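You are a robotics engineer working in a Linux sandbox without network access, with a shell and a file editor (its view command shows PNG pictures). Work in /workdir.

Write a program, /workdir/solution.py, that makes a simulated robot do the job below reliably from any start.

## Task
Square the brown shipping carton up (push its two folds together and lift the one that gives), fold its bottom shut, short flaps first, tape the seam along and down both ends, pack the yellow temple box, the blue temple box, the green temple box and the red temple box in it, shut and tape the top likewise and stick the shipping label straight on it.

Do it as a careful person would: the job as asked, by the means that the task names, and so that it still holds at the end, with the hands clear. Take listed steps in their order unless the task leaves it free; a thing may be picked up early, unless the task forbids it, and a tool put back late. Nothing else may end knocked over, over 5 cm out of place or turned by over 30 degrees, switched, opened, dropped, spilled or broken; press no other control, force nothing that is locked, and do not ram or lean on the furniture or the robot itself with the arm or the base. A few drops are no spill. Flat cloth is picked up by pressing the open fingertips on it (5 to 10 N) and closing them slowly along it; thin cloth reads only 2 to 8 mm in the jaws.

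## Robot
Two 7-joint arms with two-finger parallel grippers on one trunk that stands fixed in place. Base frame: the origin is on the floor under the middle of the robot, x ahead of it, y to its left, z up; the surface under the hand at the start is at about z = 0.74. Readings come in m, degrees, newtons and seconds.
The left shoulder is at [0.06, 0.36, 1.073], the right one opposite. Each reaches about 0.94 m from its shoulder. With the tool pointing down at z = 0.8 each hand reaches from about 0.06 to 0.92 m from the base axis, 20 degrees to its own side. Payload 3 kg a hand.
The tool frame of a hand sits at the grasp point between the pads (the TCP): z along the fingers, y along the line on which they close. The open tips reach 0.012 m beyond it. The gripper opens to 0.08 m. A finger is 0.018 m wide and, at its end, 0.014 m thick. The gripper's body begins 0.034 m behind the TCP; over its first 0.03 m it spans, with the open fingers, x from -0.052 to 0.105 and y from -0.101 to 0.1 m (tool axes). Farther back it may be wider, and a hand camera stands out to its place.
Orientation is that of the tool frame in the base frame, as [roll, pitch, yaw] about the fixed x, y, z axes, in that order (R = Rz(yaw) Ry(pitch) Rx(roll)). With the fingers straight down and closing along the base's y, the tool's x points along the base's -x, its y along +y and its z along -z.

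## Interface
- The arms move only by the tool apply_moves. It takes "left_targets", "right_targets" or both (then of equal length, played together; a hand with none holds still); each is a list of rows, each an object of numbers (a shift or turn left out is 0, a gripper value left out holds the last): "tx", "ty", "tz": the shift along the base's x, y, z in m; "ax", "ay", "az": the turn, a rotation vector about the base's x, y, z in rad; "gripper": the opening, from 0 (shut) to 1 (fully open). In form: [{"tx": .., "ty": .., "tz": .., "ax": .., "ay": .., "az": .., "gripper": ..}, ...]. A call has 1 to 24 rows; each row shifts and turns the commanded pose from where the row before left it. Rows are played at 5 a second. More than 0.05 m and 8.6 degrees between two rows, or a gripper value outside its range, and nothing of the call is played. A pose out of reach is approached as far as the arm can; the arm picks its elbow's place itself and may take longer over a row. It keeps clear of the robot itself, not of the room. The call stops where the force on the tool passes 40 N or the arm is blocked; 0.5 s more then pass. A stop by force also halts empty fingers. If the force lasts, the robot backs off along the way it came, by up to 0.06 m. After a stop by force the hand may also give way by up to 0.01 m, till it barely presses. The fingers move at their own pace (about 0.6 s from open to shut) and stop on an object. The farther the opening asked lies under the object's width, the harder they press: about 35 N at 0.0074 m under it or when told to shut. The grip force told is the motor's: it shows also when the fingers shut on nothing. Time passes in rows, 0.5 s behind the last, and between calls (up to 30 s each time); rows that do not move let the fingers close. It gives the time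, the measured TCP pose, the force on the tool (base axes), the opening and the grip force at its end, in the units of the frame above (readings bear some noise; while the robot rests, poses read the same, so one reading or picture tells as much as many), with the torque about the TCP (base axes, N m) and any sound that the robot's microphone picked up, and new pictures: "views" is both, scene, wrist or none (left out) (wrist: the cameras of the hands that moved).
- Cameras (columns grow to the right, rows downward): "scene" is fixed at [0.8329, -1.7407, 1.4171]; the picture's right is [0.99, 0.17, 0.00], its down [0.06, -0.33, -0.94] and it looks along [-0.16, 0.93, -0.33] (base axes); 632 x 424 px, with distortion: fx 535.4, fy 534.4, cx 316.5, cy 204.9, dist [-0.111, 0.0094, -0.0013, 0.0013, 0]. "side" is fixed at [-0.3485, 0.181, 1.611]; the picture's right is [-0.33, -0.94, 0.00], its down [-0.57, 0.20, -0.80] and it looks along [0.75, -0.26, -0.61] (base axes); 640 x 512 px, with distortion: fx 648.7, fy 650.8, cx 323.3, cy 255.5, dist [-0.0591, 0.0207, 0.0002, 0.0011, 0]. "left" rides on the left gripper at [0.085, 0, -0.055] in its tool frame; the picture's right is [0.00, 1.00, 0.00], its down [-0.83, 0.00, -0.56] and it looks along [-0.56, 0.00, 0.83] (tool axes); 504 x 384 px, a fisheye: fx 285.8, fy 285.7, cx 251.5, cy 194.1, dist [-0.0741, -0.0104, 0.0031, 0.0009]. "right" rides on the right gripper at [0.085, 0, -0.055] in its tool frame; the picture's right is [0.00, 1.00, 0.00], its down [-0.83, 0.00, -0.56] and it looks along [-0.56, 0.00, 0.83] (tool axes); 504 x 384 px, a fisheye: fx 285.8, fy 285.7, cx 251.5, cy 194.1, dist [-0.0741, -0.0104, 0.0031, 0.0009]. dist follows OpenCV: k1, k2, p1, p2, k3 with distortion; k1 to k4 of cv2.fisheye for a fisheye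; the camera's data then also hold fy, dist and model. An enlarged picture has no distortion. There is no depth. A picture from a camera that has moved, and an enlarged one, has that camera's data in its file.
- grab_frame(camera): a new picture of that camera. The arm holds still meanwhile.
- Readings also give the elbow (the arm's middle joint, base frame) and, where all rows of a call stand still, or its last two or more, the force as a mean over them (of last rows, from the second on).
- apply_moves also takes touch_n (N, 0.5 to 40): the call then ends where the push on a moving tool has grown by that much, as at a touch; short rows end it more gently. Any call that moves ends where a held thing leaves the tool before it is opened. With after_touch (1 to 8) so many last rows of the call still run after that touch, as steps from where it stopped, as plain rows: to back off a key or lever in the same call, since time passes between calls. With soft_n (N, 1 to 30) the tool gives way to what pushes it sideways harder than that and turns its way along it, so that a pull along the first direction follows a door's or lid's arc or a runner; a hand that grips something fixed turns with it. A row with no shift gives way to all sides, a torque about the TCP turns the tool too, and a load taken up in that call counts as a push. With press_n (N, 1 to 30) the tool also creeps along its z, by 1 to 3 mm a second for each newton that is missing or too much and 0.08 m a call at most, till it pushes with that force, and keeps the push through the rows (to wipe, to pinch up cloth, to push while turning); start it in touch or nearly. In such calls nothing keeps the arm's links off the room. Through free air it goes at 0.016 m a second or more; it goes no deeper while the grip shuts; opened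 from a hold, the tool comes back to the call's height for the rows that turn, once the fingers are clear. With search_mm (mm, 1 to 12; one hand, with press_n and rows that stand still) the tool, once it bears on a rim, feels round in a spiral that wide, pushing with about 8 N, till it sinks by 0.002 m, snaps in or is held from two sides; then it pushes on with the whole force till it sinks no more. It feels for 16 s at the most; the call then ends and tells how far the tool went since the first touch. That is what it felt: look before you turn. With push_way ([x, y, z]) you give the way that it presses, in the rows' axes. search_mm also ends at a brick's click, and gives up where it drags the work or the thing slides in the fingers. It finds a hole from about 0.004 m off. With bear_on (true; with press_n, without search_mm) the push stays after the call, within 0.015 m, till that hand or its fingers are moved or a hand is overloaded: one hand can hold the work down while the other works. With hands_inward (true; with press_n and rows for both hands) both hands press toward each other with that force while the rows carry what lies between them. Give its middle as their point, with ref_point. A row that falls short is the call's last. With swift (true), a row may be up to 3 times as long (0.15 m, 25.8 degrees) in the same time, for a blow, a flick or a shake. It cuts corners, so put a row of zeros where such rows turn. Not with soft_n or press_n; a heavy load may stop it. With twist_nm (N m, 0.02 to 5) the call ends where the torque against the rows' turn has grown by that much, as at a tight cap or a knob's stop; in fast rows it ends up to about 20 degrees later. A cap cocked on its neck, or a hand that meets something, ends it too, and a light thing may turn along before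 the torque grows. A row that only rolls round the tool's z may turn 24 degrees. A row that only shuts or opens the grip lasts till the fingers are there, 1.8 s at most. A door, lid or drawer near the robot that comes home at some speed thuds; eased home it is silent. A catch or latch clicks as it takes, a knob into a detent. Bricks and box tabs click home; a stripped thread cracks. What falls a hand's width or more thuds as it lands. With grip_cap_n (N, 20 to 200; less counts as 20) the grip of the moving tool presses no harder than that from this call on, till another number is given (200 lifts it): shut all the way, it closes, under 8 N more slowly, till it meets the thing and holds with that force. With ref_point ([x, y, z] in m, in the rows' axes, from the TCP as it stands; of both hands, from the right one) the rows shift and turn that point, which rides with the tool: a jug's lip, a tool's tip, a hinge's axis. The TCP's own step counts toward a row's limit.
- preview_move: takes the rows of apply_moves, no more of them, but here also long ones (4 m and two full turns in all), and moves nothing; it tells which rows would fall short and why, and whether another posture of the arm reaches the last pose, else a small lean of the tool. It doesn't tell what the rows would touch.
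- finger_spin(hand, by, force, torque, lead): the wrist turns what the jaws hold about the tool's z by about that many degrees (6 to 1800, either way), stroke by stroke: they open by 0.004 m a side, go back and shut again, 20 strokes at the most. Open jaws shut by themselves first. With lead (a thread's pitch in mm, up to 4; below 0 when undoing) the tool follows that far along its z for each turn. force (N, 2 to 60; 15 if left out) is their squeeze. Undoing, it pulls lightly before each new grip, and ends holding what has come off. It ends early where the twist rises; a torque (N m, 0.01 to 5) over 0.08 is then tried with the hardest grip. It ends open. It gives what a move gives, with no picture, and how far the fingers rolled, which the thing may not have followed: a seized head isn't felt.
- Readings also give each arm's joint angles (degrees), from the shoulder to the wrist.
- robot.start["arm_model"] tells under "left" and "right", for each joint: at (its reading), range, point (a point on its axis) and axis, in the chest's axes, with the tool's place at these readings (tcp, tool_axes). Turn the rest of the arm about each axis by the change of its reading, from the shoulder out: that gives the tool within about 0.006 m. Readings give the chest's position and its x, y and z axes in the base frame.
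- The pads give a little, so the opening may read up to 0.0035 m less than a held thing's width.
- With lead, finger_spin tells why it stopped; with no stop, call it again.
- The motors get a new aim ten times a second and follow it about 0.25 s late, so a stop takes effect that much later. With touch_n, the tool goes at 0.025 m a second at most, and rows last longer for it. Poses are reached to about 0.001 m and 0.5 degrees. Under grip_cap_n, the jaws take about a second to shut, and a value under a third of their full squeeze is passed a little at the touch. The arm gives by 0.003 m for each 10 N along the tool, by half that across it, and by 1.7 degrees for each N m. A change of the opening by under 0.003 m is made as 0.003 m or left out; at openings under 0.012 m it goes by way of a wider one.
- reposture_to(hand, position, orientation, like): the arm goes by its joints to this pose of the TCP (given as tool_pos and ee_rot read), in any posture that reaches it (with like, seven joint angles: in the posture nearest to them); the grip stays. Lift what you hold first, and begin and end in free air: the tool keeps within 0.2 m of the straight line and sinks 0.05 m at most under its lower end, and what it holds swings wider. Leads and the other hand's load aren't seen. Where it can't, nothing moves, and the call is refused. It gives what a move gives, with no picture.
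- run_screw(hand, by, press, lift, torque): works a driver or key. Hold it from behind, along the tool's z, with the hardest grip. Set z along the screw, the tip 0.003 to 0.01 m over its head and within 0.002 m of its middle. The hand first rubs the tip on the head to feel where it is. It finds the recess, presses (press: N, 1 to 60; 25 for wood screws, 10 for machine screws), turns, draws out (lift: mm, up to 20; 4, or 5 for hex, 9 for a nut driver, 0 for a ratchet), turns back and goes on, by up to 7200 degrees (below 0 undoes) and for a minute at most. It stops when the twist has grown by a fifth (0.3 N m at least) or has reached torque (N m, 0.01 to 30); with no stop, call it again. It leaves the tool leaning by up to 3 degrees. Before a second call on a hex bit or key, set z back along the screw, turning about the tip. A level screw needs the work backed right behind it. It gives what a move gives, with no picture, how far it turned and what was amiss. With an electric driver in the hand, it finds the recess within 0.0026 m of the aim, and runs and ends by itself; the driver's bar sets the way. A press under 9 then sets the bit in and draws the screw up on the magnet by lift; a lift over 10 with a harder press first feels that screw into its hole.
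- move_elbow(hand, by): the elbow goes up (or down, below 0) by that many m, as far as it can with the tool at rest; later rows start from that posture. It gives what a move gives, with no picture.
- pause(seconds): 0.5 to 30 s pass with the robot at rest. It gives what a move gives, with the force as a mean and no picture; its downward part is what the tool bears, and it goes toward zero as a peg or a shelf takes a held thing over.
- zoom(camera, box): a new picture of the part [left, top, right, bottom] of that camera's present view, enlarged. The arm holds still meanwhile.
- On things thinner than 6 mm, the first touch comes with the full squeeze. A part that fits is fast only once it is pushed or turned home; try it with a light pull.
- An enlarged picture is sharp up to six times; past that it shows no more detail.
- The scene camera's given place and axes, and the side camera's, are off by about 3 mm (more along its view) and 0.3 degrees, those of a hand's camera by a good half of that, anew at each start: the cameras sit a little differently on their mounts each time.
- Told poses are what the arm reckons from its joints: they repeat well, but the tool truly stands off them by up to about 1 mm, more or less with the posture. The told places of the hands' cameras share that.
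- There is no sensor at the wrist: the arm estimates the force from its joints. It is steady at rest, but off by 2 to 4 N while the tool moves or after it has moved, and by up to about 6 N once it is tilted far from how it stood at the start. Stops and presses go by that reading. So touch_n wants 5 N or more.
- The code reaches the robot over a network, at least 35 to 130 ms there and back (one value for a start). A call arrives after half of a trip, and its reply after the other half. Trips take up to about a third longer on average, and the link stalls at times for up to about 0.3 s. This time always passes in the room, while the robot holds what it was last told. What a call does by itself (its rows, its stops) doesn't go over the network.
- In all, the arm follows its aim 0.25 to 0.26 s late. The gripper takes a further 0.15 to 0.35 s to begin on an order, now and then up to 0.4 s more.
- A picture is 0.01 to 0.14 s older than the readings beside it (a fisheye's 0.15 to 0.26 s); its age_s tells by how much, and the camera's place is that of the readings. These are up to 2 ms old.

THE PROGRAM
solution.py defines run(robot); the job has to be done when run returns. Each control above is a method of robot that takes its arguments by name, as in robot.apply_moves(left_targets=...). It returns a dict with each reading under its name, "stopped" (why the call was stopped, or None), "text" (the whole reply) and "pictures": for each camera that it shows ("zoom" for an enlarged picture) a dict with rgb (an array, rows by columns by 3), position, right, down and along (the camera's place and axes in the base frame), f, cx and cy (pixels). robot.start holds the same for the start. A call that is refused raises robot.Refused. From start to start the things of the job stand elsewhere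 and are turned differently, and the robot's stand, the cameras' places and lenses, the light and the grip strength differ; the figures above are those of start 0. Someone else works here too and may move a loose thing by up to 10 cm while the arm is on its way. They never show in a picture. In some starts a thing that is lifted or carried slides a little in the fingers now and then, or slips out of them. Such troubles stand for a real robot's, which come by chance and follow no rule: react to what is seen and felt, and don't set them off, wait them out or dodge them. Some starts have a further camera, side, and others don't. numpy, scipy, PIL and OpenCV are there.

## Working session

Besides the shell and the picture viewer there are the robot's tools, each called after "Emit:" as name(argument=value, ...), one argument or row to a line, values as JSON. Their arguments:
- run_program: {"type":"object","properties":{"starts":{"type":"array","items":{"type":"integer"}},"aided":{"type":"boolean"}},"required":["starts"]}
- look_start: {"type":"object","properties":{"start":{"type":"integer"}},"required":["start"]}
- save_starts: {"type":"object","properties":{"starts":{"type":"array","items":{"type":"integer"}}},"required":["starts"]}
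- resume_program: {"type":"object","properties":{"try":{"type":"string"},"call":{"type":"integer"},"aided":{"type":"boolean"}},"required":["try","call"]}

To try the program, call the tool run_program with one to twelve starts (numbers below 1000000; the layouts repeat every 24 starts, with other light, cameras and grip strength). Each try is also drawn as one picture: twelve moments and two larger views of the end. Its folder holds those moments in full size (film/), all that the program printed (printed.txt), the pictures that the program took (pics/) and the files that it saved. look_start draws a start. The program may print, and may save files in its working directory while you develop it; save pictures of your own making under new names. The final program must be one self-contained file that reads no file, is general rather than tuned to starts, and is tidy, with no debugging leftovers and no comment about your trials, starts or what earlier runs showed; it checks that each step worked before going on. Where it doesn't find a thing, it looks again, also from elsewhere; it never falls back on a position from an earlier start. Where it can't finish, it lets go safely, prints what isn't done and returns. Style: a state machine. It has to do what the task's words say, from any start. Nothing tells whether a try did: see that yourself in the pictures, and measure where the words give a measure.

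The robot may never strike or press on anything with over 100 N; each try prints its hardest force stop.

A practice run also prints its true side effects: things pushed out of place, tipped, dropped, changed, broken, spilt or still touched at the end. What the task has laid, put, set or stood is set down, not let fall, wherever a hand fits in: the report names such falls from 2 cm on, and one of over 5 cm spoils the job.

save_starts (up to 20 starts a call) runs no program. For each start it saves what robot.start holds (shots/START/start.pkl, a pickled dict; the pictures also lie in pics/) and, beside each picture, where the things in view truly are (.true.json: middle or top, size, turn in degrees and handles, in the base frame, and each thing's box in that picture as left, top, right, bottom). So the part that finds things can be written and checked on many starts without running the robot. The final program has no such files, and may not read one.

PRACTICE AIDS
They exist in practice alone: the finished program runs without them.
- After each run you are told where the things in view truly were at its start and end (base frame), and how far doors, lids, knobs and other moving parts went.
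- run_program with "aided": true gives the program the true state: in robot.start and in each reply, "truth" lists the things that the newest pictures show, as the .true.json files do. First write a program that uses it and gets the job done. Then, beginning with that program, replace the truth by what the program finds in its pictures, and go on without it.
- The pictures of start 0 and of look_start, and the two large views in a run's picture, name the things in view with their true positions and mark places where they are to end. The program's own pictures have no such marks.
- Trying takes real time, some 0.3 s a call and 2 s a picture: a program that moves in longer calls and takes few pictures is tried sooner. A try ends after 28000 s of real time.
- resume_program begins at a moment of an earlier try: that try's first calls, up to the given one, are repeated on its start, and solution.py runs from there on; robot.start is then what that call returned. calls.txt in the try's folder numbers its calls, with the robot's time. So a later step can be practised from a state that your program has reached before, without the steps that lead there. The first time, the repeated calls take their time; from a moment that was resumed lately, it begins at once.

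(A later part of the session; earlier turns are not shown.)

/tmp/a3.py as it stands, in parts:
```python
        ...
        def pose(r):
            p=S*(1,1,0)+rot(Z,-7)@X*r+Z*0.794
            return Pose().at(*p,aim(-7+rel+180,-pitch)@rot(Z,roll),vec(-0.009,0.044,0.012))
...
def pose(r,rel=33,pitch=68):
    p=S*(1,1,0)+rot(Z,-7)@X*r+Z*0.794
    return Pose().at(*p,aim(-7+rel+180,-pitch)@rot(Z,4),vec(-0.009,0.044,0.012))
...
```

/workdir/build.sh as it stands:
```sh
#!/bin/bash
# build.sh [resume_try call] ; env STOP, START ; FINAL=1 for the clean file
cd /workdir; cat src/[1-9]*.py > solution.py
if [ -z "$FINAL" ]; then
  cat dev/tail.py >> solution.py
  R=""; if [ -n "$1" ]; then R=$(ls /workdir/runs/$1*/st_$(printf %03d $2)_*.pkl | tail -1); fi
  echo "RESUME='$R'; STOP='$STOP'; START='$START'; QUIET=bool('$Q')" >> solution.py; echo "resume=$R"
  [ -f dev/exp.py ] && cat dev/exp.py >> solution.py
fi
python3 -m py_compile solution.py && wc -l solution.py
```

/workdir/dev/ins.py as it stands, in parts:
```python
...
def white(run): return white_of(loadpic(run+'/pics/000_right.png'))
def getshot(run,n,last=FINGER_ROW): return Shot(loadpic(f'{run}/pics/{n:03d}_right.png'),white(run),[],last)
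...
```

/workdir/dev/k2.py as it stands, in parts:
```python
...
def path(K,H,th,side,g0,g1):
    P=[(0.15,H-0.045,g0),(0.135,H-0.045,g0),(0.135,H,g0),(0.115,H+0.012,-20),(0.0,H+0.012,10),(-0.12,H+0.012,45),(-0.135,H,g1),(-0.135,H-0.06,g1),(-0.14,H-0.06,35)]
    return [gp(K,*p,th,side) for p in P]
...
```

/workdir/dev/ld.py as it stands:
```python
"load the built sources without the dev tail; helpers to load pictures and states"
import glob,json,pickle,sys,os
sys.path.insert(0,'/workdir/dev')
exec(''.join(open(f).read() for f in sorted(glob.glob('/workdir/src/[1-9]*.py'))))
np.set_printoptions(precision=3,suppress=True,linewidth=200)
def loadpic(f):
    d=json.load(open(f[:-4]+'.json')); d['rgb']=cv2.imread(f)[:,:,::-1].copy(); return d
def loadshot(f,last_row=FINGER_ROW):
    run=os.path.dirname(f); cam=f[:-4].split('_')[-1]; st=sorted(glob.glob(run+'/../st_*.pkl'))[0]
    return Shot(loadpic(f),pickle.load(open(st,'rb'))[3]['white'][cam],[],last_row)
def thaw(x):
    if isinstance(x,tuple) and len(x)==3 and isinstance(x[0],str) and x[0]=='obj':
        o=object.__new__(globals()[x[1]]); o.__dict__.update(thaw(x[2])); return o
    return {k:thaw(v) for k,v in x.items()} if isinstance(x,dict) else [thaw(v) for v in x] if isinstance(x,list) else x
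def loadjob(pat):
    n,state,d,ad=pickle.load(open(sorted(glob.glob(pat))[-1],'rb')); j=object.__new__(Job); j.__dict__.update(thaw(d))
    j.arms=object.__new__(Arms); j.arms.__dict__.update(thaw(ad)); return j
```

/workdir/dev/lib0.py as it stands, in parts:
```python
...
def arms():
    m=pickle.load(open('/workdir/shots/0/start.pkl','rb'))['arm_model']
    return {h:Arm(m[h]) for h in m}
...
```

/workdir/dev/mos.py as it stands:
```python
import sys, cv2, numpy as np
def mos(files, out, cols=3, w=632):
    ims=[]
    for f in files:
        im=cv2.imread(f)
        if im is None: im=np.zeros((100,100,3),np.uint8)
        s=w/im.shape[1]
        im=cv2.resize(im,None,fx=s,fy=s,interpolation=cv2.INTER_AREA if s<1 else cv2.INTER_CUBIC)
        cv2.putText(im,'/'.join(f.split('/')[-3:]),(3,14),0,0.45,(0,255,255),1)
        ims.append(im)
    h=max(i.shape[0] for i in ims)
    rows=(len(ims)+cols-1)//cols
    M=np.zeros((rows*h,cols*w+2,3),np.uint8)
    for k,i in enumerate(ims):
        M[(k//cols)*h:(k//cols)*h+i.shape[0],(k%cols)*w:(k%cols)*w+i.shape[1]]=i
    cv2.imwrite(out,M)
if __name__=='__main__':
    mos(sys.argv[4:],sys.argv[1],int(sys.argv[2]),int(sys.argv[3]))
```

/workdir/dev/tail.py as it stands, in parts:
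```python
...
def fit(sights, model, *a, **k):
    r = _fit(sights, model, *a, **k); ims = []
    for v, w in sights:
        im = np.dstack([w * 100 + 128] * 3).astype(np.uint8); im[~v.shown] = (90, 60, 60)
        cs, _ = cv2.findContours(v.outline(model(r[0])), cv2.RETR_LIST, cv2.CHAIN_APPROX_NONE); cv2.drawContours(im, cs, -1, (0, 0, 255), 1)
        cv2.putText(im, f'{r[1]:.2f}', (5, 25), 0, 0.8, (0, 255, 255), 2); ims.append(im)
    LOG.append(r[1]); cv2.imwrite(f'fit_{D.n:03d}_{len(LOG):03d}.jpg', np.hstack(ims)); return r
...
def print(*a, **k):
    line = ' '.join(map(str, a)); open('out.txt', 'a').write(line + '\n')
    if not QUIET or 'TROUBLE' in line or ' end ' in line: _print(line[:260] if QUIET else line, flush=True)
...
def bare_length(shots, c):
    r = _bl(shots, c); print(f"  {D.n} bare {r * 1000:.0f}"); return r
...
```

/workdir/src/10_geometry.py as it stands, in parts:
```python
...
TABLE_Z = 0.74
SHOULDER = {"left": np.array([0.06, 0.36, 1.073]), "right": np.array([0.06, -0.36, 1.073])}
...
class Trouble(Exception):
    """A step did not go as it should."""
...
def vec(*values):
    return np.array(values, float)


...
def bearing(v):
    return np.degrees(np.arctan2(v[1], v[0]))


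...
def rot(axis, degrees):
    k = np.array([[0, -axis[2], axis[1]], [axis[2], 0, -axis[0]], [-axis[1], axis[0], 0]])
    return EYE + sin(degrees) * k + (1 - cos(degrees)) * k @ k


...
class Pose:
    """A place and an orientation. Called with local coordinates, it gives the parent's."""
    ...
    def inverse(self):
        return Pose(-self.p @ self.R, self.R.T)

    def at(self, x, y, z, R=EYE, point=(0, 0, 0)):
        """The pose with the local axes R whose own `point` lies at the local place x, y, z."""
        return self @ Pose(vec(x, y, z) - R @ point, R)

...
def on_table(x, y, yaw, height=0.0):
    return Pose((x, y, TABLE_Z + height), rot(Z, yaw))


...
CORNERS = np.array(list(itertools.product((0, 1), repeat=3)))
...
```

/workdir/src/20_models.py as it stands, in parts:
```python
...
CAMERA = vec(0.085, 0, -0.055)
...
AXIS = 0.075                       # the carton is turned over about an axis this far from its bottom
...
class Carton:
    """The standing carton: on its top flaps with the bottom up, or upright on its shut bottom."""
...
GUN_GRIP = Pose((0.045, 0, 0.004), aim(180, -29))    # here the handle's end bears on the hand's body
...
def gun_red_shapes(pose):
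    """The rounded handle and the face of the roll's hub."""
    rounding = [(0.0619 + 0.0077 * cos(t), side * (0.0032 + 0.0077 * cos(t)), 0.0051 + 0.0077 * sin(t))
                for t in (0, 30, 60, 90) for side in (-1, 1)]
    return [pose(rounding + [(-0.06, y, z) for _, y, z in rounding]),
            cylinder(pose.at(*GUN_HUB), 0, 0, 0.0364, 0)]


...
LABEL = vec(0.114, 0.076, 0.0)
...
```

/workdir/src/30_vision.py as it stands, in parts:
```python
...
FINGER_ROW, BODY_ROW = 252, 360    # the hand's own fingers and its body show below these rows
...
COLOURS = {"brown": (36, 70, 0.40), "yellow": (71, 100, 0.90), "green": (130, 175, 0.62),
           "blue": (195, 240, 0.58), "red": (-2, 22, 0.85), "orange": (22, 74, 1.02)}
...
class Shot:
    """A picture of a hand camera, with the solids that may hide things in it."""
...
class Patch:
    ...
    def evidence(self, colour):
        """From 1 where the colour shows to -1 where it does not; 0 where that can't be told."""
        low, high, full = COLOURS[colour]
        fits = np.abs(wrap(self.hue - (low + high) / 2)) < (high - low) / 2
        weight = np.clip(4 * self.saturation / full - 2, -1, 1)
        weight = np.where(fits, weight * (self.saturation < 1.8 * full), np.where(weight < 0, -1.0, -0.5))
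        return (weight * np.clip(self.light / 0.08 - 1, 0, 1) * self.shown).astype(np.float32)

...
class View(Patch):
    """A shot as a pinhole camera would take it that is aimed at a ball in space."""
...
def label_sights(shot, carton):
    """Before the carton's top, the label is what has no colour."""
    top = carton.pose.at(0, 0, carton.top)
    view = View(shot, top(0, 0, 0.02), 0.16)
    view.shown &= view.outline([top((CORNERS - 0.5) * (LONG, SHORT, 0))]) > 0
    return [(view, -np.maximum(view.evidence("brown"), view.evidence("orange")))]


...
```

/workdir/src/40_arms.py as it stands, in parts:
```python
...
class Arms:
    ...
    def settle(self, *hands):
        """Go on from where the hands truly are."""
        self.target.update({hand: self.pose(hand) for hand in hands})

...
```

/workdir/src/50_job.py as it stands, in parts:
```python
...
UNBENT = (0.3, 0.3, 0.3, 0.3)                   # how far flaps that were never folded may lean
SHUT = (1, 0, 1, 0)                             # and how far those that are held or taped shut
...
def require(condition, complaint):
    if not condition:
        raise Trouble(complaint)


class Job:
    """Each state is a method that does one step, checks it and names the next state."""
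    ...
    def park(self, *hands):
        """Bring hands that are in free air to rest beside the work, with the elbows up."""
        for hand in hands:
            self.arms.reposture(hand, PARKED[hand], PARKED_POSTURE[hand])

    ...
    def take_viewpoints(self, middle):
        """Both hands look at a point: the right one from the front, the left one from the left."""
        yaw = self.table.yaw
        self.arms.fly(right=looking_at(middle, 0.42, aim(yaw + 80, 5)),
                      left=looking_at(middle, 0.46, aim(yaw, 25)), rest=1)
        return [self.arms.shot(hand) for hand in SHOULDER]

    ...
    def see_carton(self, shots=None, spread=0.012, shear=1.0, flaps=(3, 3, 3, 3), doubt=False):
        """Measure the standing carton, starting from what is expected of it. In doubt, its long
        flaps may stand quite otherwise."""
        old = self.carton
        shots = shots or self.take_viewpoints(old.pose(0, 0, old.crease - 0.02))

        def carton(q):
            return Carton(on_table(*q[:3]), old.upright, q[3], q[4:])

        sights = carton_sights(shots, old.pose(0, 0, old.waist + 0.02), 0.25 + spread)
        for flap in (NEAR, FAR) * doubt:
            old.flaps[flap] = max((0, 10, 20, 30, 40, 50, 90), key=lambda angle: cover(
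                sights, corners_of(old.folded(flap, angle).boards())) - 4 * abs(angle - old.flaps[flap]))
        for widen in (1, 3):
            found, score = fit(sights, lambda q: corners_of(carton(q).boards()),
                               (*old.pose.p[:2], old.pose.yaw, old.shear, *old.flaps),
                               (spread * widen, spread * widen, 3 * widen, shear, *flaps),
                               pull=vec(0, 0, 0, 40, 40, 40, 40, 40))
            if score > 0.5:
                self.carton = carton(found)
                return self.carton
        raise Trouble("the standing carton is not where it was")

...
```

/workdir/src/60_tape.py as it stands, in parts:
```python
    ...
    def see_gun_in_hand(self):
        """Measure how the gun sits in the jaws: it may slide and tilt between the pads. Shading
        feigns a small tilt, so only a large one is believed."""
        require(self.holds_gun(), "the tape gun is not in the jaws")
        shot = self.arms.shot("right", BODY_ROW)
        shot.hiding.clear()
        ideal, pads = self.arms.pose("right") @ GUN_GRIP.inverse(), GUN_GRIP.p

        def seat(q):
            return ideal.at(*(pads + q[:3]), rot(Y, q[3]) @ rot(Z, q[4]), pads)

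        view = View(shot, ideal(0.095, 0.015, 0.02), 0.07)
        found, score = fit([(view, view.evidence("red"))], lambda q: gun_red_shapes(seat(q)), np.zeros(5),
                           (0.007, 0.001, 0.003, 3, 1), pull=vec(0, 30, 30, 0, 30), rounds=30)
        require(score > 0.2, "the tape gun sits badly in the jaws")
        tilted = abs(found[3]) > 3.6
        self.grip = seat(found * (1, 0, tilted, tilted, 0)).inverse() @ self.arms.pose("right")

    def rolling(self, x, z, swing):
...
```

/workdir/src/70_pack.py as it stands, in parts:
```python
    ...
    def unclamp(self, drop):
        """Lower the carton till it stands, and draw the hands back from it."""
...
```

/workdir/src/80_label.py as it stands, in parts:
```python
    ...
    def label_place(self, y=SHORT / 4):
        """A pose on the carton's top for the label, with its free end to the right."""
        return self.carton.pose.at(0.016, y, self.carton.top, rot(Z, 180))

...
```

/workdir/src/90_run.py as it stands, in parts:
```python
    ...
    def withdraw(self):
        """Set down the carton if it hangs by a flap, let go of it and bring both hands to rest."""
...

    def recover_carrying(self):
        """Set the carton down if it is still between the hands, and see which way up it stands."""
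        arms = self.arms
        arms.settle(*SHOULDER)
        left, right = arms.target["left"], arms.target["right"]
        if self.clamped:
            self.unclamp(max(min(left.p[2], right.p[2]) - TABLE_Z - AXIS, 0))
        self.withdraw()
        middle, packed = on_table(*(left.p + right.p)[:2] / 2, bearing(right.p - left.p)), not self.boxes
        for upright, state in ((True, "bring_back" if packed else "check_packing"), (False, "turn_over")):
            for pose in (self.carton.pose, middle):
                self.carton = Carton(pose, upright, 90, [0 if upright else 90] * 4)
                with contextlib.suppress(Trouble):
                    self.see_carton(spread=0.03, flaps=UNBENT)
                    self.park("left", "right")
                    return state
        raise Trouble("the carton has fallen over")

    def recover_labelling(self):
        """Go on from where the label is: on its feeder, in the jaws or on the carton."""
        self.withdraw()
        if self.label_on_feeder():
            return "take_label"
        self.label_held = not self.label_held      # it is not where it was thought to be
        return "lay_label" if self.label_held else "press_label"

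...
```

View /tmp/m.png

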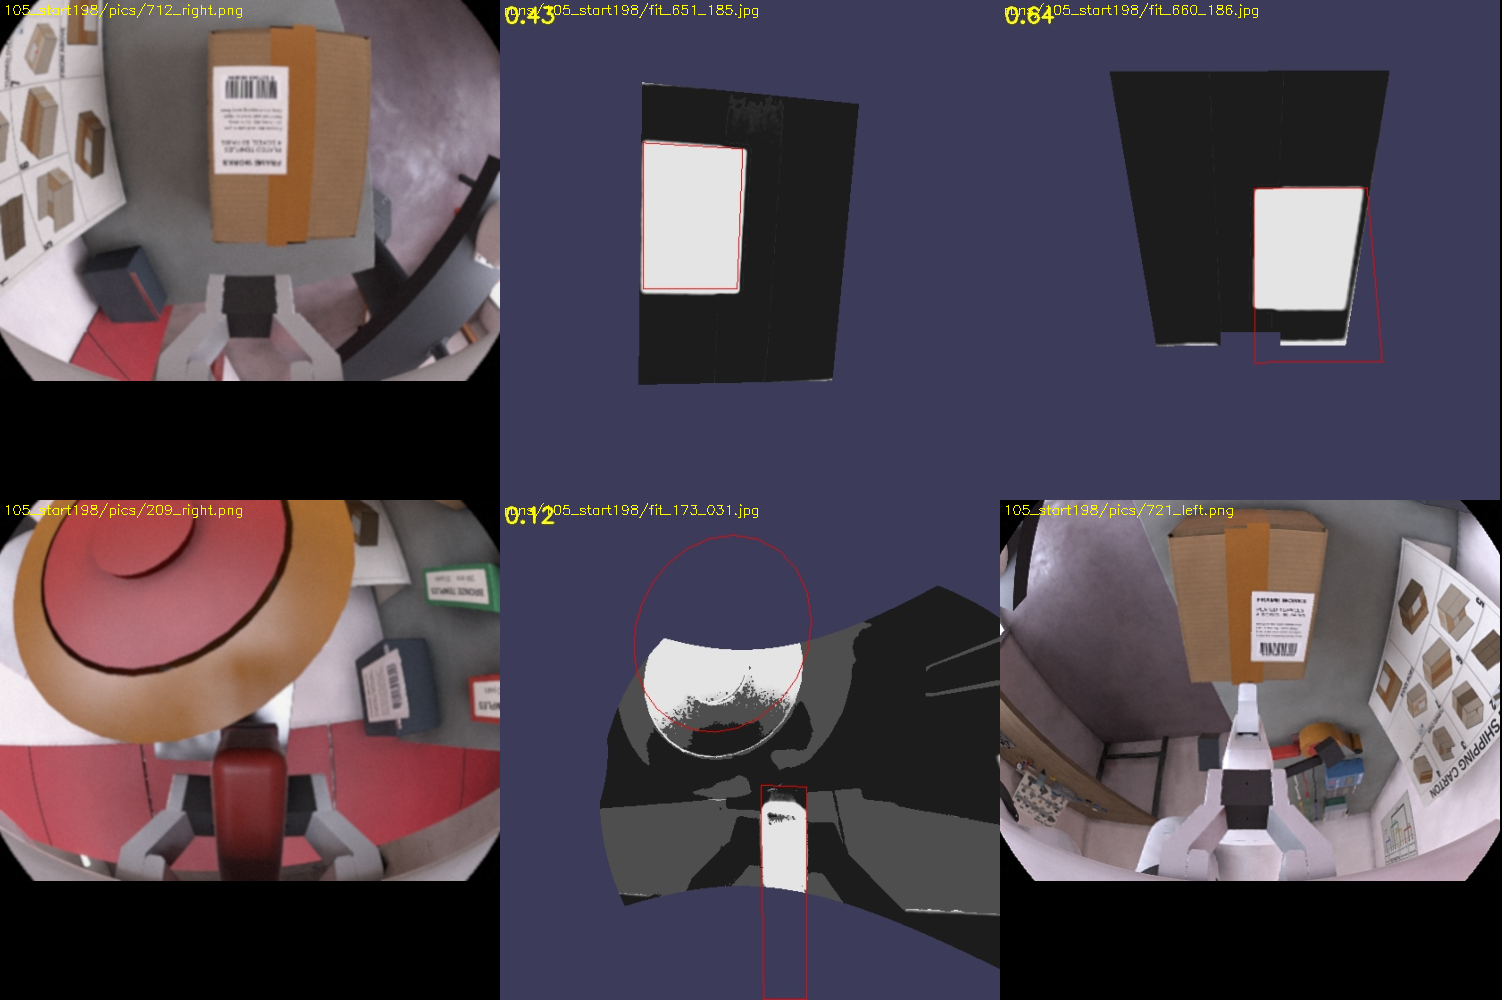

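```bash
cd /workdir && echo stuck; cat runs/0[89]*/out.txt runs/10*/out.txt | grep " stuck " | grep -o "s-\?0\.[0-9]*" | sort | uniq -c | tr '\n' ' '; echo; echo inhand; grep " inhand " runs/0[89]*/out.txt runs/10*/out.txt | awk '{for(i=1;i<=NF;i++) if($i ~ /^s-?[01]\./) print substr($i,2), $0}' | sort -n | head -12 | cut -c1-120; grep -l "sits badly" runs/*/out.txt runs/*/printed.txt | tr '\n' ' '; echo; echo held; grep " held " runs/0[89]*/out.txt runs/10*/out.txt | awk '{for(i=1;i<=NF;i++) if($i ~ /^s-?[01]\./) print substr($i,2), $0}' | sort -n | head -5 | cut -c1-120; echo see;  grep -E " (see|lying) " runs/089*/out.txt runs/09[5-7]*/out.txt runs/105*/out.txt | awk '{for(i=1;i<=NF;i++) if($i ~ /^s-?[01]\./) print substr($i,2), $0}' | sort -n | head -8 | cut -c1-120; cat > /tmp/e1.py <<'E'
import sys; sys.path.insert(0,'/workdir/dev')
from ins import *
s=getshot('runs/105_start198',209,BODY_ROW); print(s.white)
rgb=cv2.GaussianBlur(s.picture['rgb'].astype(np.float32),(0,0),1.5)
for u,v in ((150,30),(150,100),(150,130),(150,155),(90,120),(230,80),(250,300),(250,260),(250,350),(80,280),(420,280),(150,210),(300,100)):
    l=np.log((rgb[v,u]+4)/(s.white+4)); print(u,v,rgb[v,u].round(),round(np.degrees(np.arctan2(l[1]-l[2],l[0]-l[1]))),round(np.hypot(l[1]-l[2],l[0]-l[1]),2))
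E
python3 /tmp/e1.py
```

```text
stuck
      1 s0.52       1 s0.55       1 s0.82       1 s0.83       1 s0.91       1 s0.93       3 s0.94       3 s0.95       8 s0.96      10 s0.97      14 s0.98      28 s0.99 
inhand
0.12 runs/105_start198/out.txt:  173 inhand d[1 0 0] piv0.0 s0.12 w21.9 grip21 
0.26 runs/080_start44/out.txt:  417 inhand d[-2 0 8] piv-21.4 s0.26 w21.5 grip35 err h[8 -1 -19] c[5 2 -12]
0.27 runs/105_start191/out.txt:  147 inhand d[3 0 0] piv-0.0 s0.27 w22.0 grip39 
0.27 runs/105_start191/out.txt:  463 inhand d[2 0 0] piv-0.0 s0.27 w22.0 grip39 
0.39 runs/085_start123/out.txt:  148 inhand d[1 0 -0] piv-0.0 s0.39 w21.9 grip37 err h[-0 -1 0] c[-1 -1 -1]
0.39 runs/089_start154/out.txt:  456 inhand d[2 -0 0] piv-0.0 s0.39 w21.9 grip30 err h[3 0 -1] c[3 -0 -2]
0.40 runs/085_start122/out.txt:  426 inhand d[1 0 0] piv-0.0 s0.40 w21.8 grip44 err h[1 -0 -1] c[1 -1 -0]
0.41 runs/085_start122/out.txt:  148 inhand d[2 0 0] piv-0.0 s0.41 w21.8 grip44 err h[1 -0 1] c[1 -1 -0]
0.41 runs/085_start129/out.txt:  147 inhand d[1 0 0] piv-0.0 s0.41 w21.8 grip35 err h[1 -0 0] c[-1 -1 -0]
0.41 runs/105_start198/out.txt:  183 inhand d[-0 0 0] piv-0.0 s0.41 w21.9 grip21 
0.42 runs/080_start44/out.txt:  410 inhand d[-0 -0 10] piv-23.9 s0.42 w21.5 grip35 err h[5 0 -15] c[5 -1 -10]
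0.42 runs/081_start70/out.txt:  146 inhand d[2 0 0] piv0.0 s0.42 w22.0 grip21 err h[0 0 -0] c[0 -1 -3]
runs/064_start7/out.txt runs/064_start9/out.txt runs/066_start7/out.txt runs/067_start7/out.txt runs/105_start198/out.txt runs/052_start4/printed.txt runs/060_start4/printed.txt runs/062_start4/printed.txt runs/064_start7/printed.txt runs/064_start9/printed.txt runs/066_start7/printed.txt runs/067_start7/printed.txt runs/092_start168/printed.txt runs/105_start198/printed.txt 
held
0.65 runs/089_start154/out.txt:  244 held c[4 -0 21] tilt9 s0.65 w42 true[6 -1 18]
0.67 runs/080_start37/out.txt:  235 held c[7 -0 10] tilt7 s0.67 w42 true[6 -1 12]
0.67 runs/085_start122/out.txt:  242 held c[7 0 17] tilt6 s0.67 w42 true[7 -0 14]
0.68 runs/080_start37/out.txt:  263 held c[8 -0 9] tilt7 s0.68 w42 true[7 -1 12]
0.68 runs/085_start123/out.txt:  249 held c[4 0 17] tilt7 s0.68 w42 true[4 -0 13]
see
0.01 runs/089_start161/out.txt:  148 see d[0 0] y-54.6 sh88 fl[90 90 30 90] s0.01 err[13 75] 28.6 Kb88 Fb86 Lb90 Lw88 Rb
0.03 runs/089_start161/out.txt:  140 see d[0 0] y-54.6 sh88 fl[90 90 30 90] s0.03 err[13 75] 28.6 Kb88 Fb86 Lb90 Lw88 Rb
0.04 runs/089_start161/out.txt:  144 see d[0 0] y-54.6 sh88 fl[90 90 30 90] s0.04 err[13 75] 28.6 Kb88 Fb86 Lb90 Lw88 Rb
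0.53 runs/105_start198/out.txt:  316 see d[-2 1] y-79.1 sh92 fl[1 1 1 1] s0.53
0.54 runs/105_start191/out.txt:  85 see d[-2 1] y-54.1 sh88 fl[90 90 90 90] s0.54
0.58 runs/105_start198/out.txt:  335 see d[1 0] y-79.2 sh92 fl[1 0 1 0] s0.58
0.59 runs/089_start164/out.txt:  85 see d[-2 0] y-51.5 sh87 fl[90 90 90 90] s0.59 err[-2 -4] -0.5 Kb90 Kt4 Fb90 Lb90 Lw8
0.60 runs/096_start179/out.txt:  203 see d[1 -0] y-72.9 sh92 fl[1 1 1 1] s0.60 err[-1 0] -0.1 Kb90 Lw88 Rb90 
[140. 130. 135.]
150 30 [174.  72.  74.] 1 0.77
150 100 [180. 105. 112.] -4 0.45
150 130 [181. 112. 121.] -6 0.4
150 155 [181. 113. 122.] -5 0.39
90 120 [180. 102. 110.] -4 0.48
230 80 [172.  95. 101.] -3 0.5
250 300 [117.  47.  48.] 1 0.8
250 260 [91. 26. 24.] 7 1.08
250 350 [72. 25. 24.] 5 0.88
80 280 [177.  87.  98.] -7 0.62
420 280 [148.  54.  64.] -7 0.89
150 210 [163. 119.  89.] 53 0.39
300 100 [163. 117.  83.] 56 0.44
```

```bash
cd /workdir && cat > dev/ih.py <<'E'
from ins import *
import multiprocessing as mp, re as _re
def picmap(run):
    pics=sorted(os.path.basename(f)[:-4] for f in glob.glob(run+'/pics/*.png') if not os.path.basename(f).startswith('000'))
    calls=[int(l.split()[0]) for l in open(run+'/calls.txt') if l.split() and l.split()[0].isdigit() and l.split()[3]=='grab_frame']
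    return dict(zip(calls,pics))
def tool(s):
    R=s.pose.R@np.array([[0,1,0],[-.829,0,-.559],[-.559,0,.829]]); U,_,V=np.linalg.svd(R); R=U@V; return Pose(s.pose.p-R@CAMERA,R)
COLOURS['pink']=(-20,15,0.5)
def one(a):
    run,pic,line=a; shot=getshot(run,int(pic[:3]),BODY_ROW); ideal,pads=tool(shot)@GUN_GRIP.inverse(),GUN_GRIP.p
    def seat(q): return ideal.at(*(pads + q[:3]), rot(Y, q[3]) @ rot(Z, q[4]), pads)
    view = View(shot, ideal(0.095, 0.015, 0.02), 0.07); o=[]
    for ev in (view.evidence('red'),np.maximum(view.evidence('red'),view.evidence('pink'))):
        found, score = fit([(view, ev)], lambda q: gun_red_shapes(seat(q)), np.zeros(5),(0.007, 0.001, 0.003, 3, 1), pull=vec(0, 30, 30, 0, 30), rounds=30)
        o+=[score,found[0]*1000,found[2]*1000,found[3]]
    return o,run,pic,line
if __name__=='__main__':
    jobs=[]
    for run in sorted(glob.glob('runs/105*')+glob.glob('runs/089*')+glob.glob('runs/080_start44')):
        m=picmap(run)
        for l in open(run+'/out.txt'):
            if ' inhand ' in l and int(l.split()[0]) in m: jobs.append((run,m[int(l.split()[0])],l.strip()[:100]))
    cv2.setNumThreads(1)
    with mp.Pool(os.cpu_count()) as p: R=p.map(one,jobs)
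    A=np.array([r[0] for r in R]); print(len(A)); print(np.percentile(A,[0,2,10,50,90,98,100],axis=0))
    for r in sorted(R,key=lambda r:min(r[0][0],r[0][4]))[:8]: print(np.array(r[0]),*r[1:])
    print()
    for r in sorted(R,key=lambda r:-abs(r[0][3]-r[0][7]))[:10]: print(np.array(r[0]),*r[1:])
E
nproc; time python3 dev/ih.py
```

```text
2
227
[[  0.14   -3.425 -10.721  -5.38    0.077  -3.841  -9.414  -3.722]
 [  0.38   -3.072  -5.14   -3.025   0.121  -3.395  -3.515  -2.337]
 [  0.471  -2.135  -3.693  -1.874   0.161  -2.464  -2.051  -0.844]
 [  0.543  -1.135  -0.911  -0.762   0.471  -1.461   0.851   0.397]
 [  0.599  -0.304   1.143   0.78    0.533  -0.671   3.048   1.993]
 [  0.615   0.086   5.007   2.536   0.56   -0.293   6.005   3.501]
 [  0.64    9.268   7.9    25.683   0.583   0.128   7.259  26.852]]
[ 0.457 -2.14  -1.578  0.683  0.077 -2.154  0.431  1.887] runs/105_start184 176_right 145 inhand d[2 0 0] piv0.0 s0.44 w21.9 grip32
[ 0.541 -1.776  3.852 -3.948  0.097 -2.031  5.216 -2.817] runs/105_start198 302_right 259 inhand d[3 0 0] piv0.0 s0.53 w21.9 grip20
[ 0.271 -2.15  -0.33   0.63   0.106 -2.267  1.517  1.79 ] runs/105_start191 180_right 147 inhand d[3 0 0] piv-0.0 s0.27 w22.0 grip39
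[ 0.14   9.268  7.9   -5.38   0.108 -1.225  5.498 -2.751] runs/105_start198 209_right 173 inhand d[1 0 0] piv0.0 s0.12 w21.9 grip21
[ 0.444 -1.949 -0.911 -1.391  0.119 -2.485  2.11   0.643] runs/105_start182 203_right 167 inhand d[1 0 0] piv0.0 s0.45 w21.8 grip31
[ 0.483 -2.124 -2.985  0.898  0.122 -2.403 -0.301  2.409] runs/105_start190 176_right 145 inhand d[3 0 0] piv0.0 s0.48 w22.0 grip42
[ 0.495 -1.086  1.066 -1.665  0.125 -1.598  3.375  0.124] runs/089_start156 179_right 146 inhand d[1 0 -0] piv-0.0 s0.49 w21.8 grip46 err h[4 0 0] c[4 -1 0]
[ 0.456 -2.262  0.447 -1.865  0.127 -2.658  2.953 -0.227] runs/105_start186 177_right 145 inhand d[2 0 -0] piv-0.0 s0.46 w22.0 grip39

[ 0.566  0.038 -1.794 -2.295  0.244 -0.919  2.658  0.733] runs/089_start156 494_right 441 inhand d[0 -0 -0] piv-0.0 s0.57 w21.8 grip45 err h[3 0 -1] c[3 -0 -1]
[ 0.537 -0.268 -2.605 -1.864  0.192 -1.16   1.968  1.14 ] runs/089_start160 490_right 439 inhand d[1 0 0] piv-0.0 s0.50 w21.8 grip28 err h[-0 -1 -1] c[-0 -1 -2]
[ 0.417 -0.276  3.778 -2.903  0.257 -1.295  7.259 -0.179] runs/105_start198 220_right 183 inhand d[-0 0 0] piv-0.0 s0.41 w21.9 grip21
[ 0.522 -3.048 -3.879 -0.741  0.216 -3.699  0.554  1.975] runs/105_start185 185_right 152 inhand d[4 0 0] piv0.0 s0.52 w21.9 grip21
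[ 0.14   9.268  7.9   -5.38   0.108 -1.225  5.498 -2.751] runs/105_start198 209_right 173 inhand d[1 0 0] piv0.0 s0.12 w21.9 grip21
[ 0.525 -2.007  1.103 -1.28   0.18  -2.649  4.284  0.914] runs/080_start44 180_right 147 inhand d[2 0 -0] piv0.0 s0.52 w21.8 grip35 err h[-1 1 1] c[-2 -1 -0]
[ 0.49  -1.66  -2.429 -0.639  0.187 -2.308  0.884  1.527] runs/105_start185 499_right 446 inhand d[3 0 0] piv-0.0 s0.49 w21.9 grip20
[ 0.547 -2.357 -0.142 -1.486  0.241 -3.124  2.887  0.679] runs/089_start159 497_right 444 inhand d[2 0 0] piv-0.0 s0.56 w22.0 grip41 err h[2 -0 -0] c[1 -1 -0]
[ 0.526 -1.228  0.096 -0.091  0.492 -1.931  3.32   2.02 ] runs/089_start162 200_right 166 inhand d[1 0 -0] piv-0.0 s0.50 w22.0 grip21 err h[0 1 0] c[-1 -0 -2]
[ 0.442 -1.732 -2.243 -0.229  0.131 -2.367  1.122  1.865] runs/105_start187 177_right 145 inhand d[3 -0 0] piv0.0 s0.44 w22.0 grip42
real	4m21.235s
user	8m19.105s
sys	0m2.389s
```

```bash
cd /workdir && python3 - <<'E'
p='src/60_tape.py'; s=open(p).read()
old='''        require(score > 0.2, "the tape gun sits badly in the jaws")
        tilted = abs(found[3]) > 3.6
        self.grip = seat(found * (1, 0, tilted, tilted, 0)).inverse() @ self.arms.pose("right")
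'''
new='''        if score > 0.2:      # else glare hides the roll's hub, and the last measure stands
            tilted = abs(found[3]) > 3.6
            self.grip = seat(found * (1, 0, tilted, tilted, 0)).inverse() @ self.arms.pose("right")
'''
assert old in s; s=s.replace(old,new); open(p,'w').write(s)
p='src/30_vision.py'; s=open(p).read()
s=s.replace("view = View(shot, top(0, 0, 0.02), 0.16)","view = View(shot, top(0, 0, 0.02), 0.16, rim=0.003)"); open(p,'w').write(s)
E
grep -n "set_roller" -A8 src/60_tape.py | sed -n 1,9p
cat > /tmp/e2.py <<'E'
import sys; sys.path.insert(0,'/workdir/dev')
from ih import *
run='runs/105_start198'; m=picmap(run); j=loadjob(run+'/st_651_*')
for n in (637,651,703,741):
    shot=getshot(run,int(m[n][:3])); j.see_carton([shot],flaps=SHUT); goal=j.label_place()
    print(fit(label_sights(shot, j.carton), lambda q: [goal.at(*q[:2], 0, rot(Z, q[2]))((CORNERS - 0.5) * LABEL)],np.zeros(3), (0.02, 0.015, 8)))
print(m[316],picmap('runs/105_start191')[85])
E
python3 /tmp/e2.py; ls runs/105_start198/fit_316* runs/105_start191/fit_085*
```

```text
210:    def set_roller(self, station, cant=0):
211-        """From just off the board, look how the gun sits and set the roller down, canted so far."""
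212-        self.arms.move(right=self.on_seam(station, 0.007), step=0.01, rest=1)
213-        self.see_gun_in_hand()
214-        self.grip = Pose().at(*ROLLER, rot(Y, cant), ROLLER) @ self.grip
215-        self.depth, self.idle, self.since_rip = 0.0, max(self.held_back(station), 0), [station]
216-        self.arms.move(right=[self.on_seam(station, 0.006), self.on_seam(station)], step=0.003)
217-
218-    def lay_tape(self, *stations):
(array([-0.005, -0.002,  0.065]), np.float32(0.88356626))
(array([-0.004, -0.002,  0.922]), np.float32(0.87768155))
(array([-0.005, -0.002,  0.689]), np.float32(0.92533755))
(array([-0.004, -0.002,  0.618]), np.float32(0.87317324))
363_right 109_right
runs/105_start191/fit_085_023.jpg
runs/105_start198/fit_316_047.jpg
runs/105_start198/fit_316_048.jpg
```

```bash
cd /workdir && python3 dev/mos.py /tmp/m.png 4 380 runs/105_start198/pics/363_right.png runs/105_start198/fit_316_048.jpg runs/105_start191/pics/109_right.png runs/105_start191/fit_085_023.jpg
```

```text
(no output)
```

View /tmp/m.png

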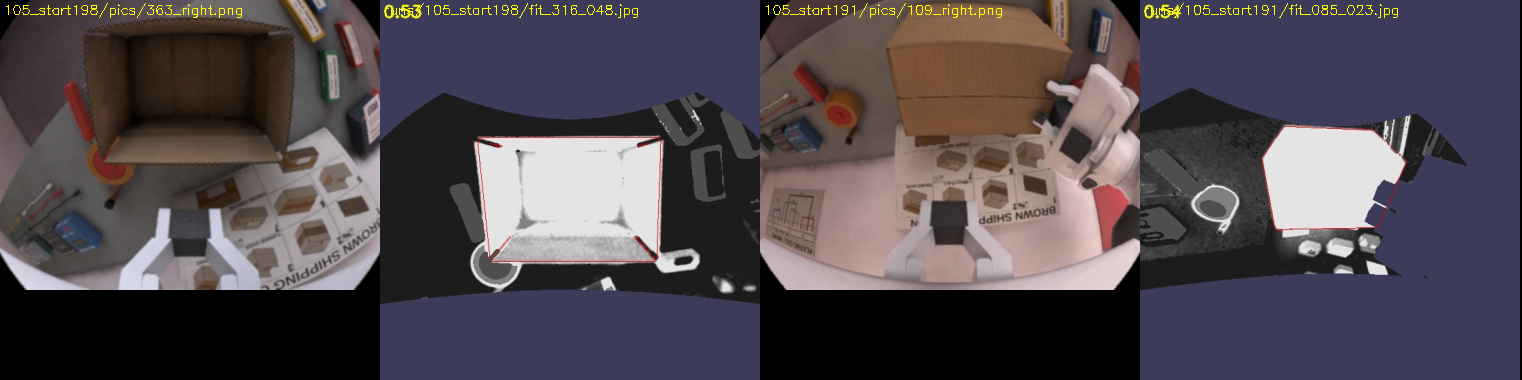

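```bash
cd /workdir && python3 - <<'E'
p='src/50_job.py'; s=open(p).read()
s=s.replace("        for widen in (1, 3):\n","        for widen, enough in ((1, 0.5), (3, 0.38)):\n").replace("            if score > 0.5:\n                self.carton = carton(found)","            if score > enough:\n                self.carton = carton(found)")
open(p,'w').write(s)
E
cat > /tmp/e3.py <<'E'
import sys; sys.path.insert(0,'/workdir/dev')
from ih import *
_fit=fit; import ld
S=[]
def spy(*a,**k):
    r=_fit(*a,**k); S.append(r[1]); return r
ld.fit=spy
for run in sorted(glob.glob('runs/105*')):
    m=picmap(run); lines=open(run+'/out.txt').read().splitlines()
    i=next(k for k,l in enumerate(lines) if ' turn_over ' in l); sees=[int(l.split()[0]) for l in lines[i:] if ' see ' in l][:2]
    o=run[-3:]
    for n,st in zip(sees,('turn_over','check_packing')):
        j=loadjob(sorted(glob.glob(f'{run}/st_*_{st}.pkl'))[0]); pose=j.carton.pose
        shots=[Shot(loadpic(f'{run}/pics/{m[k]}.png'),j.arms.white[m[k][4:]]) for k in (n-1,n)]
        o+=f' | {st}:'
        for up in (True,False):
            j.carton=Carton(pose,up,90,[0 if up else 90]*4)
            try: j.see_carton(shots,spread=0.03,flaps=UNBENT)
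            except Trouble: pass
            o+=f' {S[-1]:.2f}'
        o+=f' bare{bare_length(shots,j.carton):.2f}'
    print(o,flush=True)
E
python3 /tmp/e3.py
```

```text
181 | turn_over: 0.88 0.90 bare0.04 | check_packing: 0.84 0.85 bare0.30
182 | turn_over: 0.87 0.89 bare0.00 | check_packing: 0.79 0.84 bare0.29
183 | turn_over: 0.89 0.90 bare0.04 | check_packing: 0.77 0.81 bare0.30
184 | turn_over: 0.87 0.88 bare0.04 | check_packing: 0.78 0.81 bare0.29
185 | turn_over: 0.87 0.88 bare0.04 | check_packing: 0.70 0.76 bare0.30
186 | turn_over: 0.87 0.88 bare0.04 | check_packing: 0.79 0.82 bare0.27
187 | turn_over: 0.87 0.89 bare0.00 | check_packing: 0.81 0.87 bare0.30
188 | turn_over: 0.88 0.89 bare0.04 | check_packing: 0.79 0.82 bare0.27
189 | turn_over: 0.84 0.86 bare0.04 | check_packing: 0.72 0.75 bare0.32
190 | turn_over: 0.88 0.90 bare0.04 | check_packing: 0.74 0.81 bare0.31
191 | turn_over: 0.71 0.73 bare0.04 | check_packing: 0.75 0.77 bare0.28
198 | turn_over: 0.84 0.86 bare0.00 | check_packing: 0.80 0.83 bare0.29
```

```bash
cd /workdir && python3 - <<'E'
p='src/90_run.py'; s=open(p).read()
old=s[s.index("    def recover_carrying(self):"):s.index("    def recover_labelling(self):")]
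new='''    def recover_carrying(self):
        """Set the carton down if it is still between the hands. Its tape tells whether it is turned over yet."""
        arms, old = self.arms, self.carton
        arms.settle(*SHOULDER)
        left, right = arms.target["left"], arms.target["right"]
        if self.clamped:
            self.unclamp(max(min(left.p[2], right.p[2]) - TABLE_Z - AXIS, 0))
        self.withdraw()
        for pose in (old.pose, on_table(*(left.p + right.p)[:2] / 2, bearing(right.p - left.p))):
            self.carton, shots = Carton(pose, old.upright, 90, old.flaps), self.take_viewpoints(pose(0, 0, old.waist))
            with contextlib.suppress(Trouble):
                carton = self.see_carton(shots, spread=0.03, flaps=UNBENT)
                break
        else:
            raise Trouble("the carton has fallen over")
        self.park("left", "right")
        if self.taped and not carton.upright:
            if bare_length(shots, carton) < 0.16:
                return "turn_over"
            self.carton = Carton(carton.pose, True, carton.shear)
        return "check_packing" if self.carton.upright and self.boxes else "fold_short_flaps"

'''
s=s.replace(old,new); open(p,'w').write(s)
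E
cat > dev/exp.py <<'E'
_c2 = Job.carry; HIT = [0]
def carry2(s, *st):
    HIT[0] += 1
    if HIT[0] == 1: _c2(s, *st[:2]); raise Trouble('test early')
    if HIT[0] == 2: _c2(s, *st[:-1]); raise Trouble('test late')
    return _c2(s, *st)
Job.carry = carry2
E
ls runs/105_start187/st_*turn_over.pkl; STOP=pick_box ./build.sh 105_start187 $(ls runs/105_start187/st_*turn_over.pkl | sed 's/.*st_//;s/_.*//'); rm dev/exp.py
```

```text
runs/105_start187/st_173_turn_over.pkl
resume=/workdir/runs/105_start187/st_173_turn_over.pkl
2267 solution.py
```

Emit:
resume_program(
  try="105_start187",
  call=173,
)

```text
start 187: the program ran to its end; ended at 485 s after 63 calls; force stops 0; side effects: none; picture: runs/106_start187/film.png
truly, at the start (base frame, m): brown shipping carton middle [0.645, -0.168, 0.742], turned -45.0 degrees; yellow temple box middle [0.457, -0.094, 0.757], turned 47.0 degrees; brown shipping carton inside top [0.613, -0.2, 0.828], turned -45.0 degrees; blue temple box middle [0.366, -0.04, 0.757], turned -133.0 degrees; green temple box middle [0.564, 0.012, 0.757], turned 46.0 degrees; red temple box middle [0.477, 0.099, 0.757], turned -122.0 degrees; shipping label middle [0.634, 0.139, 0.815], turned -45.0 degrees; label feeder middle [0.653, 0.158, 0.777], turned -45.0 degrees; brown shipping carton back bottom flap middle [0.699, -0.355, 0.752], turned to 0.0 degrees (shut 90.0, open 0.0); brown shipping carton front bottom flap middle [0.578, -0.235, 0.742], turned to 0.0 degrees (shut 90.0, open 0.0); brown shipping carton left bottom flap middle [0.556, -0.207, 0.749], turned to 0.0 degrees (shut 90.0, open 0.0); brown shipping carton right bottom flap middle [0.726, -0.377, 0.745], turned to -0.0 degrees (shut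 90.0, open 0.0); brown shipping carton back wall middle [0.765, -0.289, 0.752], turned to 178.0 degrees (shut 90.0, open 0.0); brown shipping carton left wall middle [0.62, -0.144, 0.749], turned to 2.0 degrees (shut 90.0, open 0.0); brown shipping carton right wall middle [0.79, -0.314, 0.745], turned to 2.0 degrees (shut 90.0, open 0.0); carton leaflet middle [0.902, -0.046, 0.888], turned -45.0 degrees
truly, at the end (base frame, m): brown shipping carton middle [0.763, -0.267, 0.792], turned -85.0 degrees; yellow temple box middle [0.457, -0.094, 0.757], turned 47.0 degrees; brown shipping carton inside top [0.677, -0.275, 0.748], turned -85.0 degrees; blue temple box middle [0.366, -0.04, 0.757], turned -133.0 degrees; green temple box middle [0.564, 0.012, 0.757], turned 46.0 degrees; red temple box middle [0.477, 0.099, 0.757], turned -122.0 degrees; shipping label middle [0.634, 0.139, 0.815], turned -45.0 degrees; brown shipping carton front top flap middle [0.763, -0.267, 0.886], turned to 0.7 degrees (shut 90.0, open 0.0); brown shipping carton back top flap middle [0.592, -0.288, 0.886], turned to 1.1 degrees (shut 90.0, open 0.0); brown shipping carton left top flap middle [0.667, -0.156, 0.882], turned to -0.8 degrees (shut 90.0, open 0.0); brown shipping carton right top flap middle [0.688, -0.399, 0.882], turned to 0.1 degrees (shut 90.0, open 0.0); brown shipping carton left wall middle [0.667, -0.156, 0.792], turned to 87.8 degrees (shut 90.0, open 0.0); brown shipping carton back wall middle [0.591, -0.288, 0.792], turned to 92.2 degrees (shut 90.0, open 0.0); brown shipping carton right wall middle [0.687, -0.399, 0.792], turned to 87.8 degrees (shut 90.0, open 0.0); brown shipping carton front bottom flap middle [0.72, -0.271, 0.742], turned to 90.1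 degrees (shut 90.0, open 0.0); brown shipping carton left bottom flap middle [0.672, -0.199, 0.745], turned to 89.8 degrees (shut 90.0, open 0.0)
truly, parts that move: brown shipping carton back bottom flap turns from 90 (shut) to 0 (open) degrees: 0 at the start, -5.1 to 90.3 on the way, 90 at the end; brown shipping carton front bottom flap turns from 90 (shut) to 0 (open) degrees: 0 at the start, -1.5 to 90.3 on the way, 90.1 at the end; brown shipping carton left bottom flap turns from 90 (shut) to 0 (open) degrees: 0 at the start, -0.2 to 129 on the way, 89.8 at the end; brown shipping carton right bottom flap turns from 90 (shut) to 0 (open) degrees: -0 at the start, -1.3 to 129.6 on the way, 89.8 at the end; brown shipping carton back wall turns from 90 (shut) to 0 (open) degrees: 178 at the start, 48.7 to 178 on the way, 92.2 at the end; brown shipping carton left wall turns from 90 (shut) to 0 (open) degrees: 2 at the start, 2 to 131.3 on the way, 87.8 at the end; brown shipping carton right wall turns from 90 (shut) to 0 (open) degrees: 2 at the start, 2 to 131.3 on the way, 87.8 at the end; brown shipping carton left top flap turns from 90 (shut) to 0 (open) degrees: 0 at the start, -1 to 0.1 on the way, -0.8 at the end
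173 turn_over t=354 real=0
  178 see d[1 0] y-55.2 sh87 fl[90 90 90 90] s0.89
192 TROUBLE turn_over test early ['turn_over:1591', 'carry2:2264']
  192   l[-136 3 173] F[-17 2 2] w80 e5 r[141 6 174] F[16 2 -1] w0 e9
192 recover_carrying t=385 real=28
  201 see d[3 -0] y-56.4 sh89 fl[90 90 90 90] s0.91
  203 bare 40
203 turn_over t=410 real=48
  208 see d[-1 0] y-56.6 sh88 fl[90 90 89 90] s0.89
223 TROUBLE turn_over test late ['turn_over:1591', 'carry2:2265']
  223   l[-42 71 146] F[-10 6 1] w80 e6 r[204 -57 145] F[9 -4 -1] w0 e8
223 recover_carrying t=454 real=90
  232 see d[79 10] y-85.4 sh91 fl[90 90 89 90] s0.87
  234 bare 320
234 check_packing t=482 real=112
  236 see d[0 -0] y-84.8 sh91 fl[0 0 0 0] s0.56
  236 inside  | true 
236 end pick_box real=116 ['pack the boxes', 'fold its top', 'tape its top', 'put the tape gun back', 'stick the label on straight'] {}
```

```bash
cd /workdir && for s in 184 185 188 189 191; do echo == $s; grep -B3 -A9 -E "TROUBLE pick_box (the|a f)" runs/105_start$s/out.txt | grep -E "boxes|TROUBLE|  l\[" | cut -c1-130; done; grep -h "shift_box t" -B2 runs/105_*/out.txt | grep -c held
```

```text
== 184
  203 boxes y b g r
  205 boxes y b g r
209 TROUBLE pick_box the yellow box is not in the jaws ['pick_box:1683', 'require:777']
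  209   l[-601 -267 400] F[-2 0 -2] w80 e0 r[-199 -211 78] F[-1 1 -0] w0 e1
  215 boxes MOVED yellow[36 -76 0] y b g r
  217 boxes y b g
== 185
  246 boxes b g r
  248 boxes b g r
250 TROUBLE pick_box a finger meets something at the blue box ['pick_box:1679', 'require:777']
  250   l[-587 -272 400] F[0 0 0] w80 e0 r[-281 -225 47] F[1 1 1] w54 e0
  256 boxes MOVED blue[-60 1 0] b g r
  258 boxes b g r
== 188
  239 boxes b g r
  241 boxes b g r
243 TROUBLE pick_box a finger meets something at the blue box ['pick_box:1679', 'require:777']
  243   l[-658 -257 400] F[0 0 -2] w80 e0 r[-411 -135 49] F[1 -3 1] w54 e0
  249 boxes MOVED blue[-13 -27 0] b g r
  251 boxes b g
== 189
  204 boxes y b g r
  206 boxes y g r
210 TROUBLE pick_box the yellow box is not in the jaws ['pick_box:1683', 'require:777']
  210   l[-601 -266 400] F[-2 2 0] w80 e0 r[-198 -212 79] F[0 -1 -1] w0 e1
  216 boxes MOVED yellow[52 -72 0] y b g r
  218 boxes y b g r
== 191
  317 boxes MOVED red[-50 -51 0] r
  319 boxes r
323 TROUBLE pick_box the red box is not in the jaws ['pick_box:1683', 'require:777']
  323   l[-639 -211 400] F[-1 1 1] w80 e0 r[-375 -139 78] F[-1 1 -2] w0 e2
  329 boxes MOVED red[-19 -81 0] r
  331 boxes r
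0
```

```bash
cd /workdir && cp -r src hist/src_107 && Q=1 ./build.sh
```

```text
resume=
2260 solution.py
```

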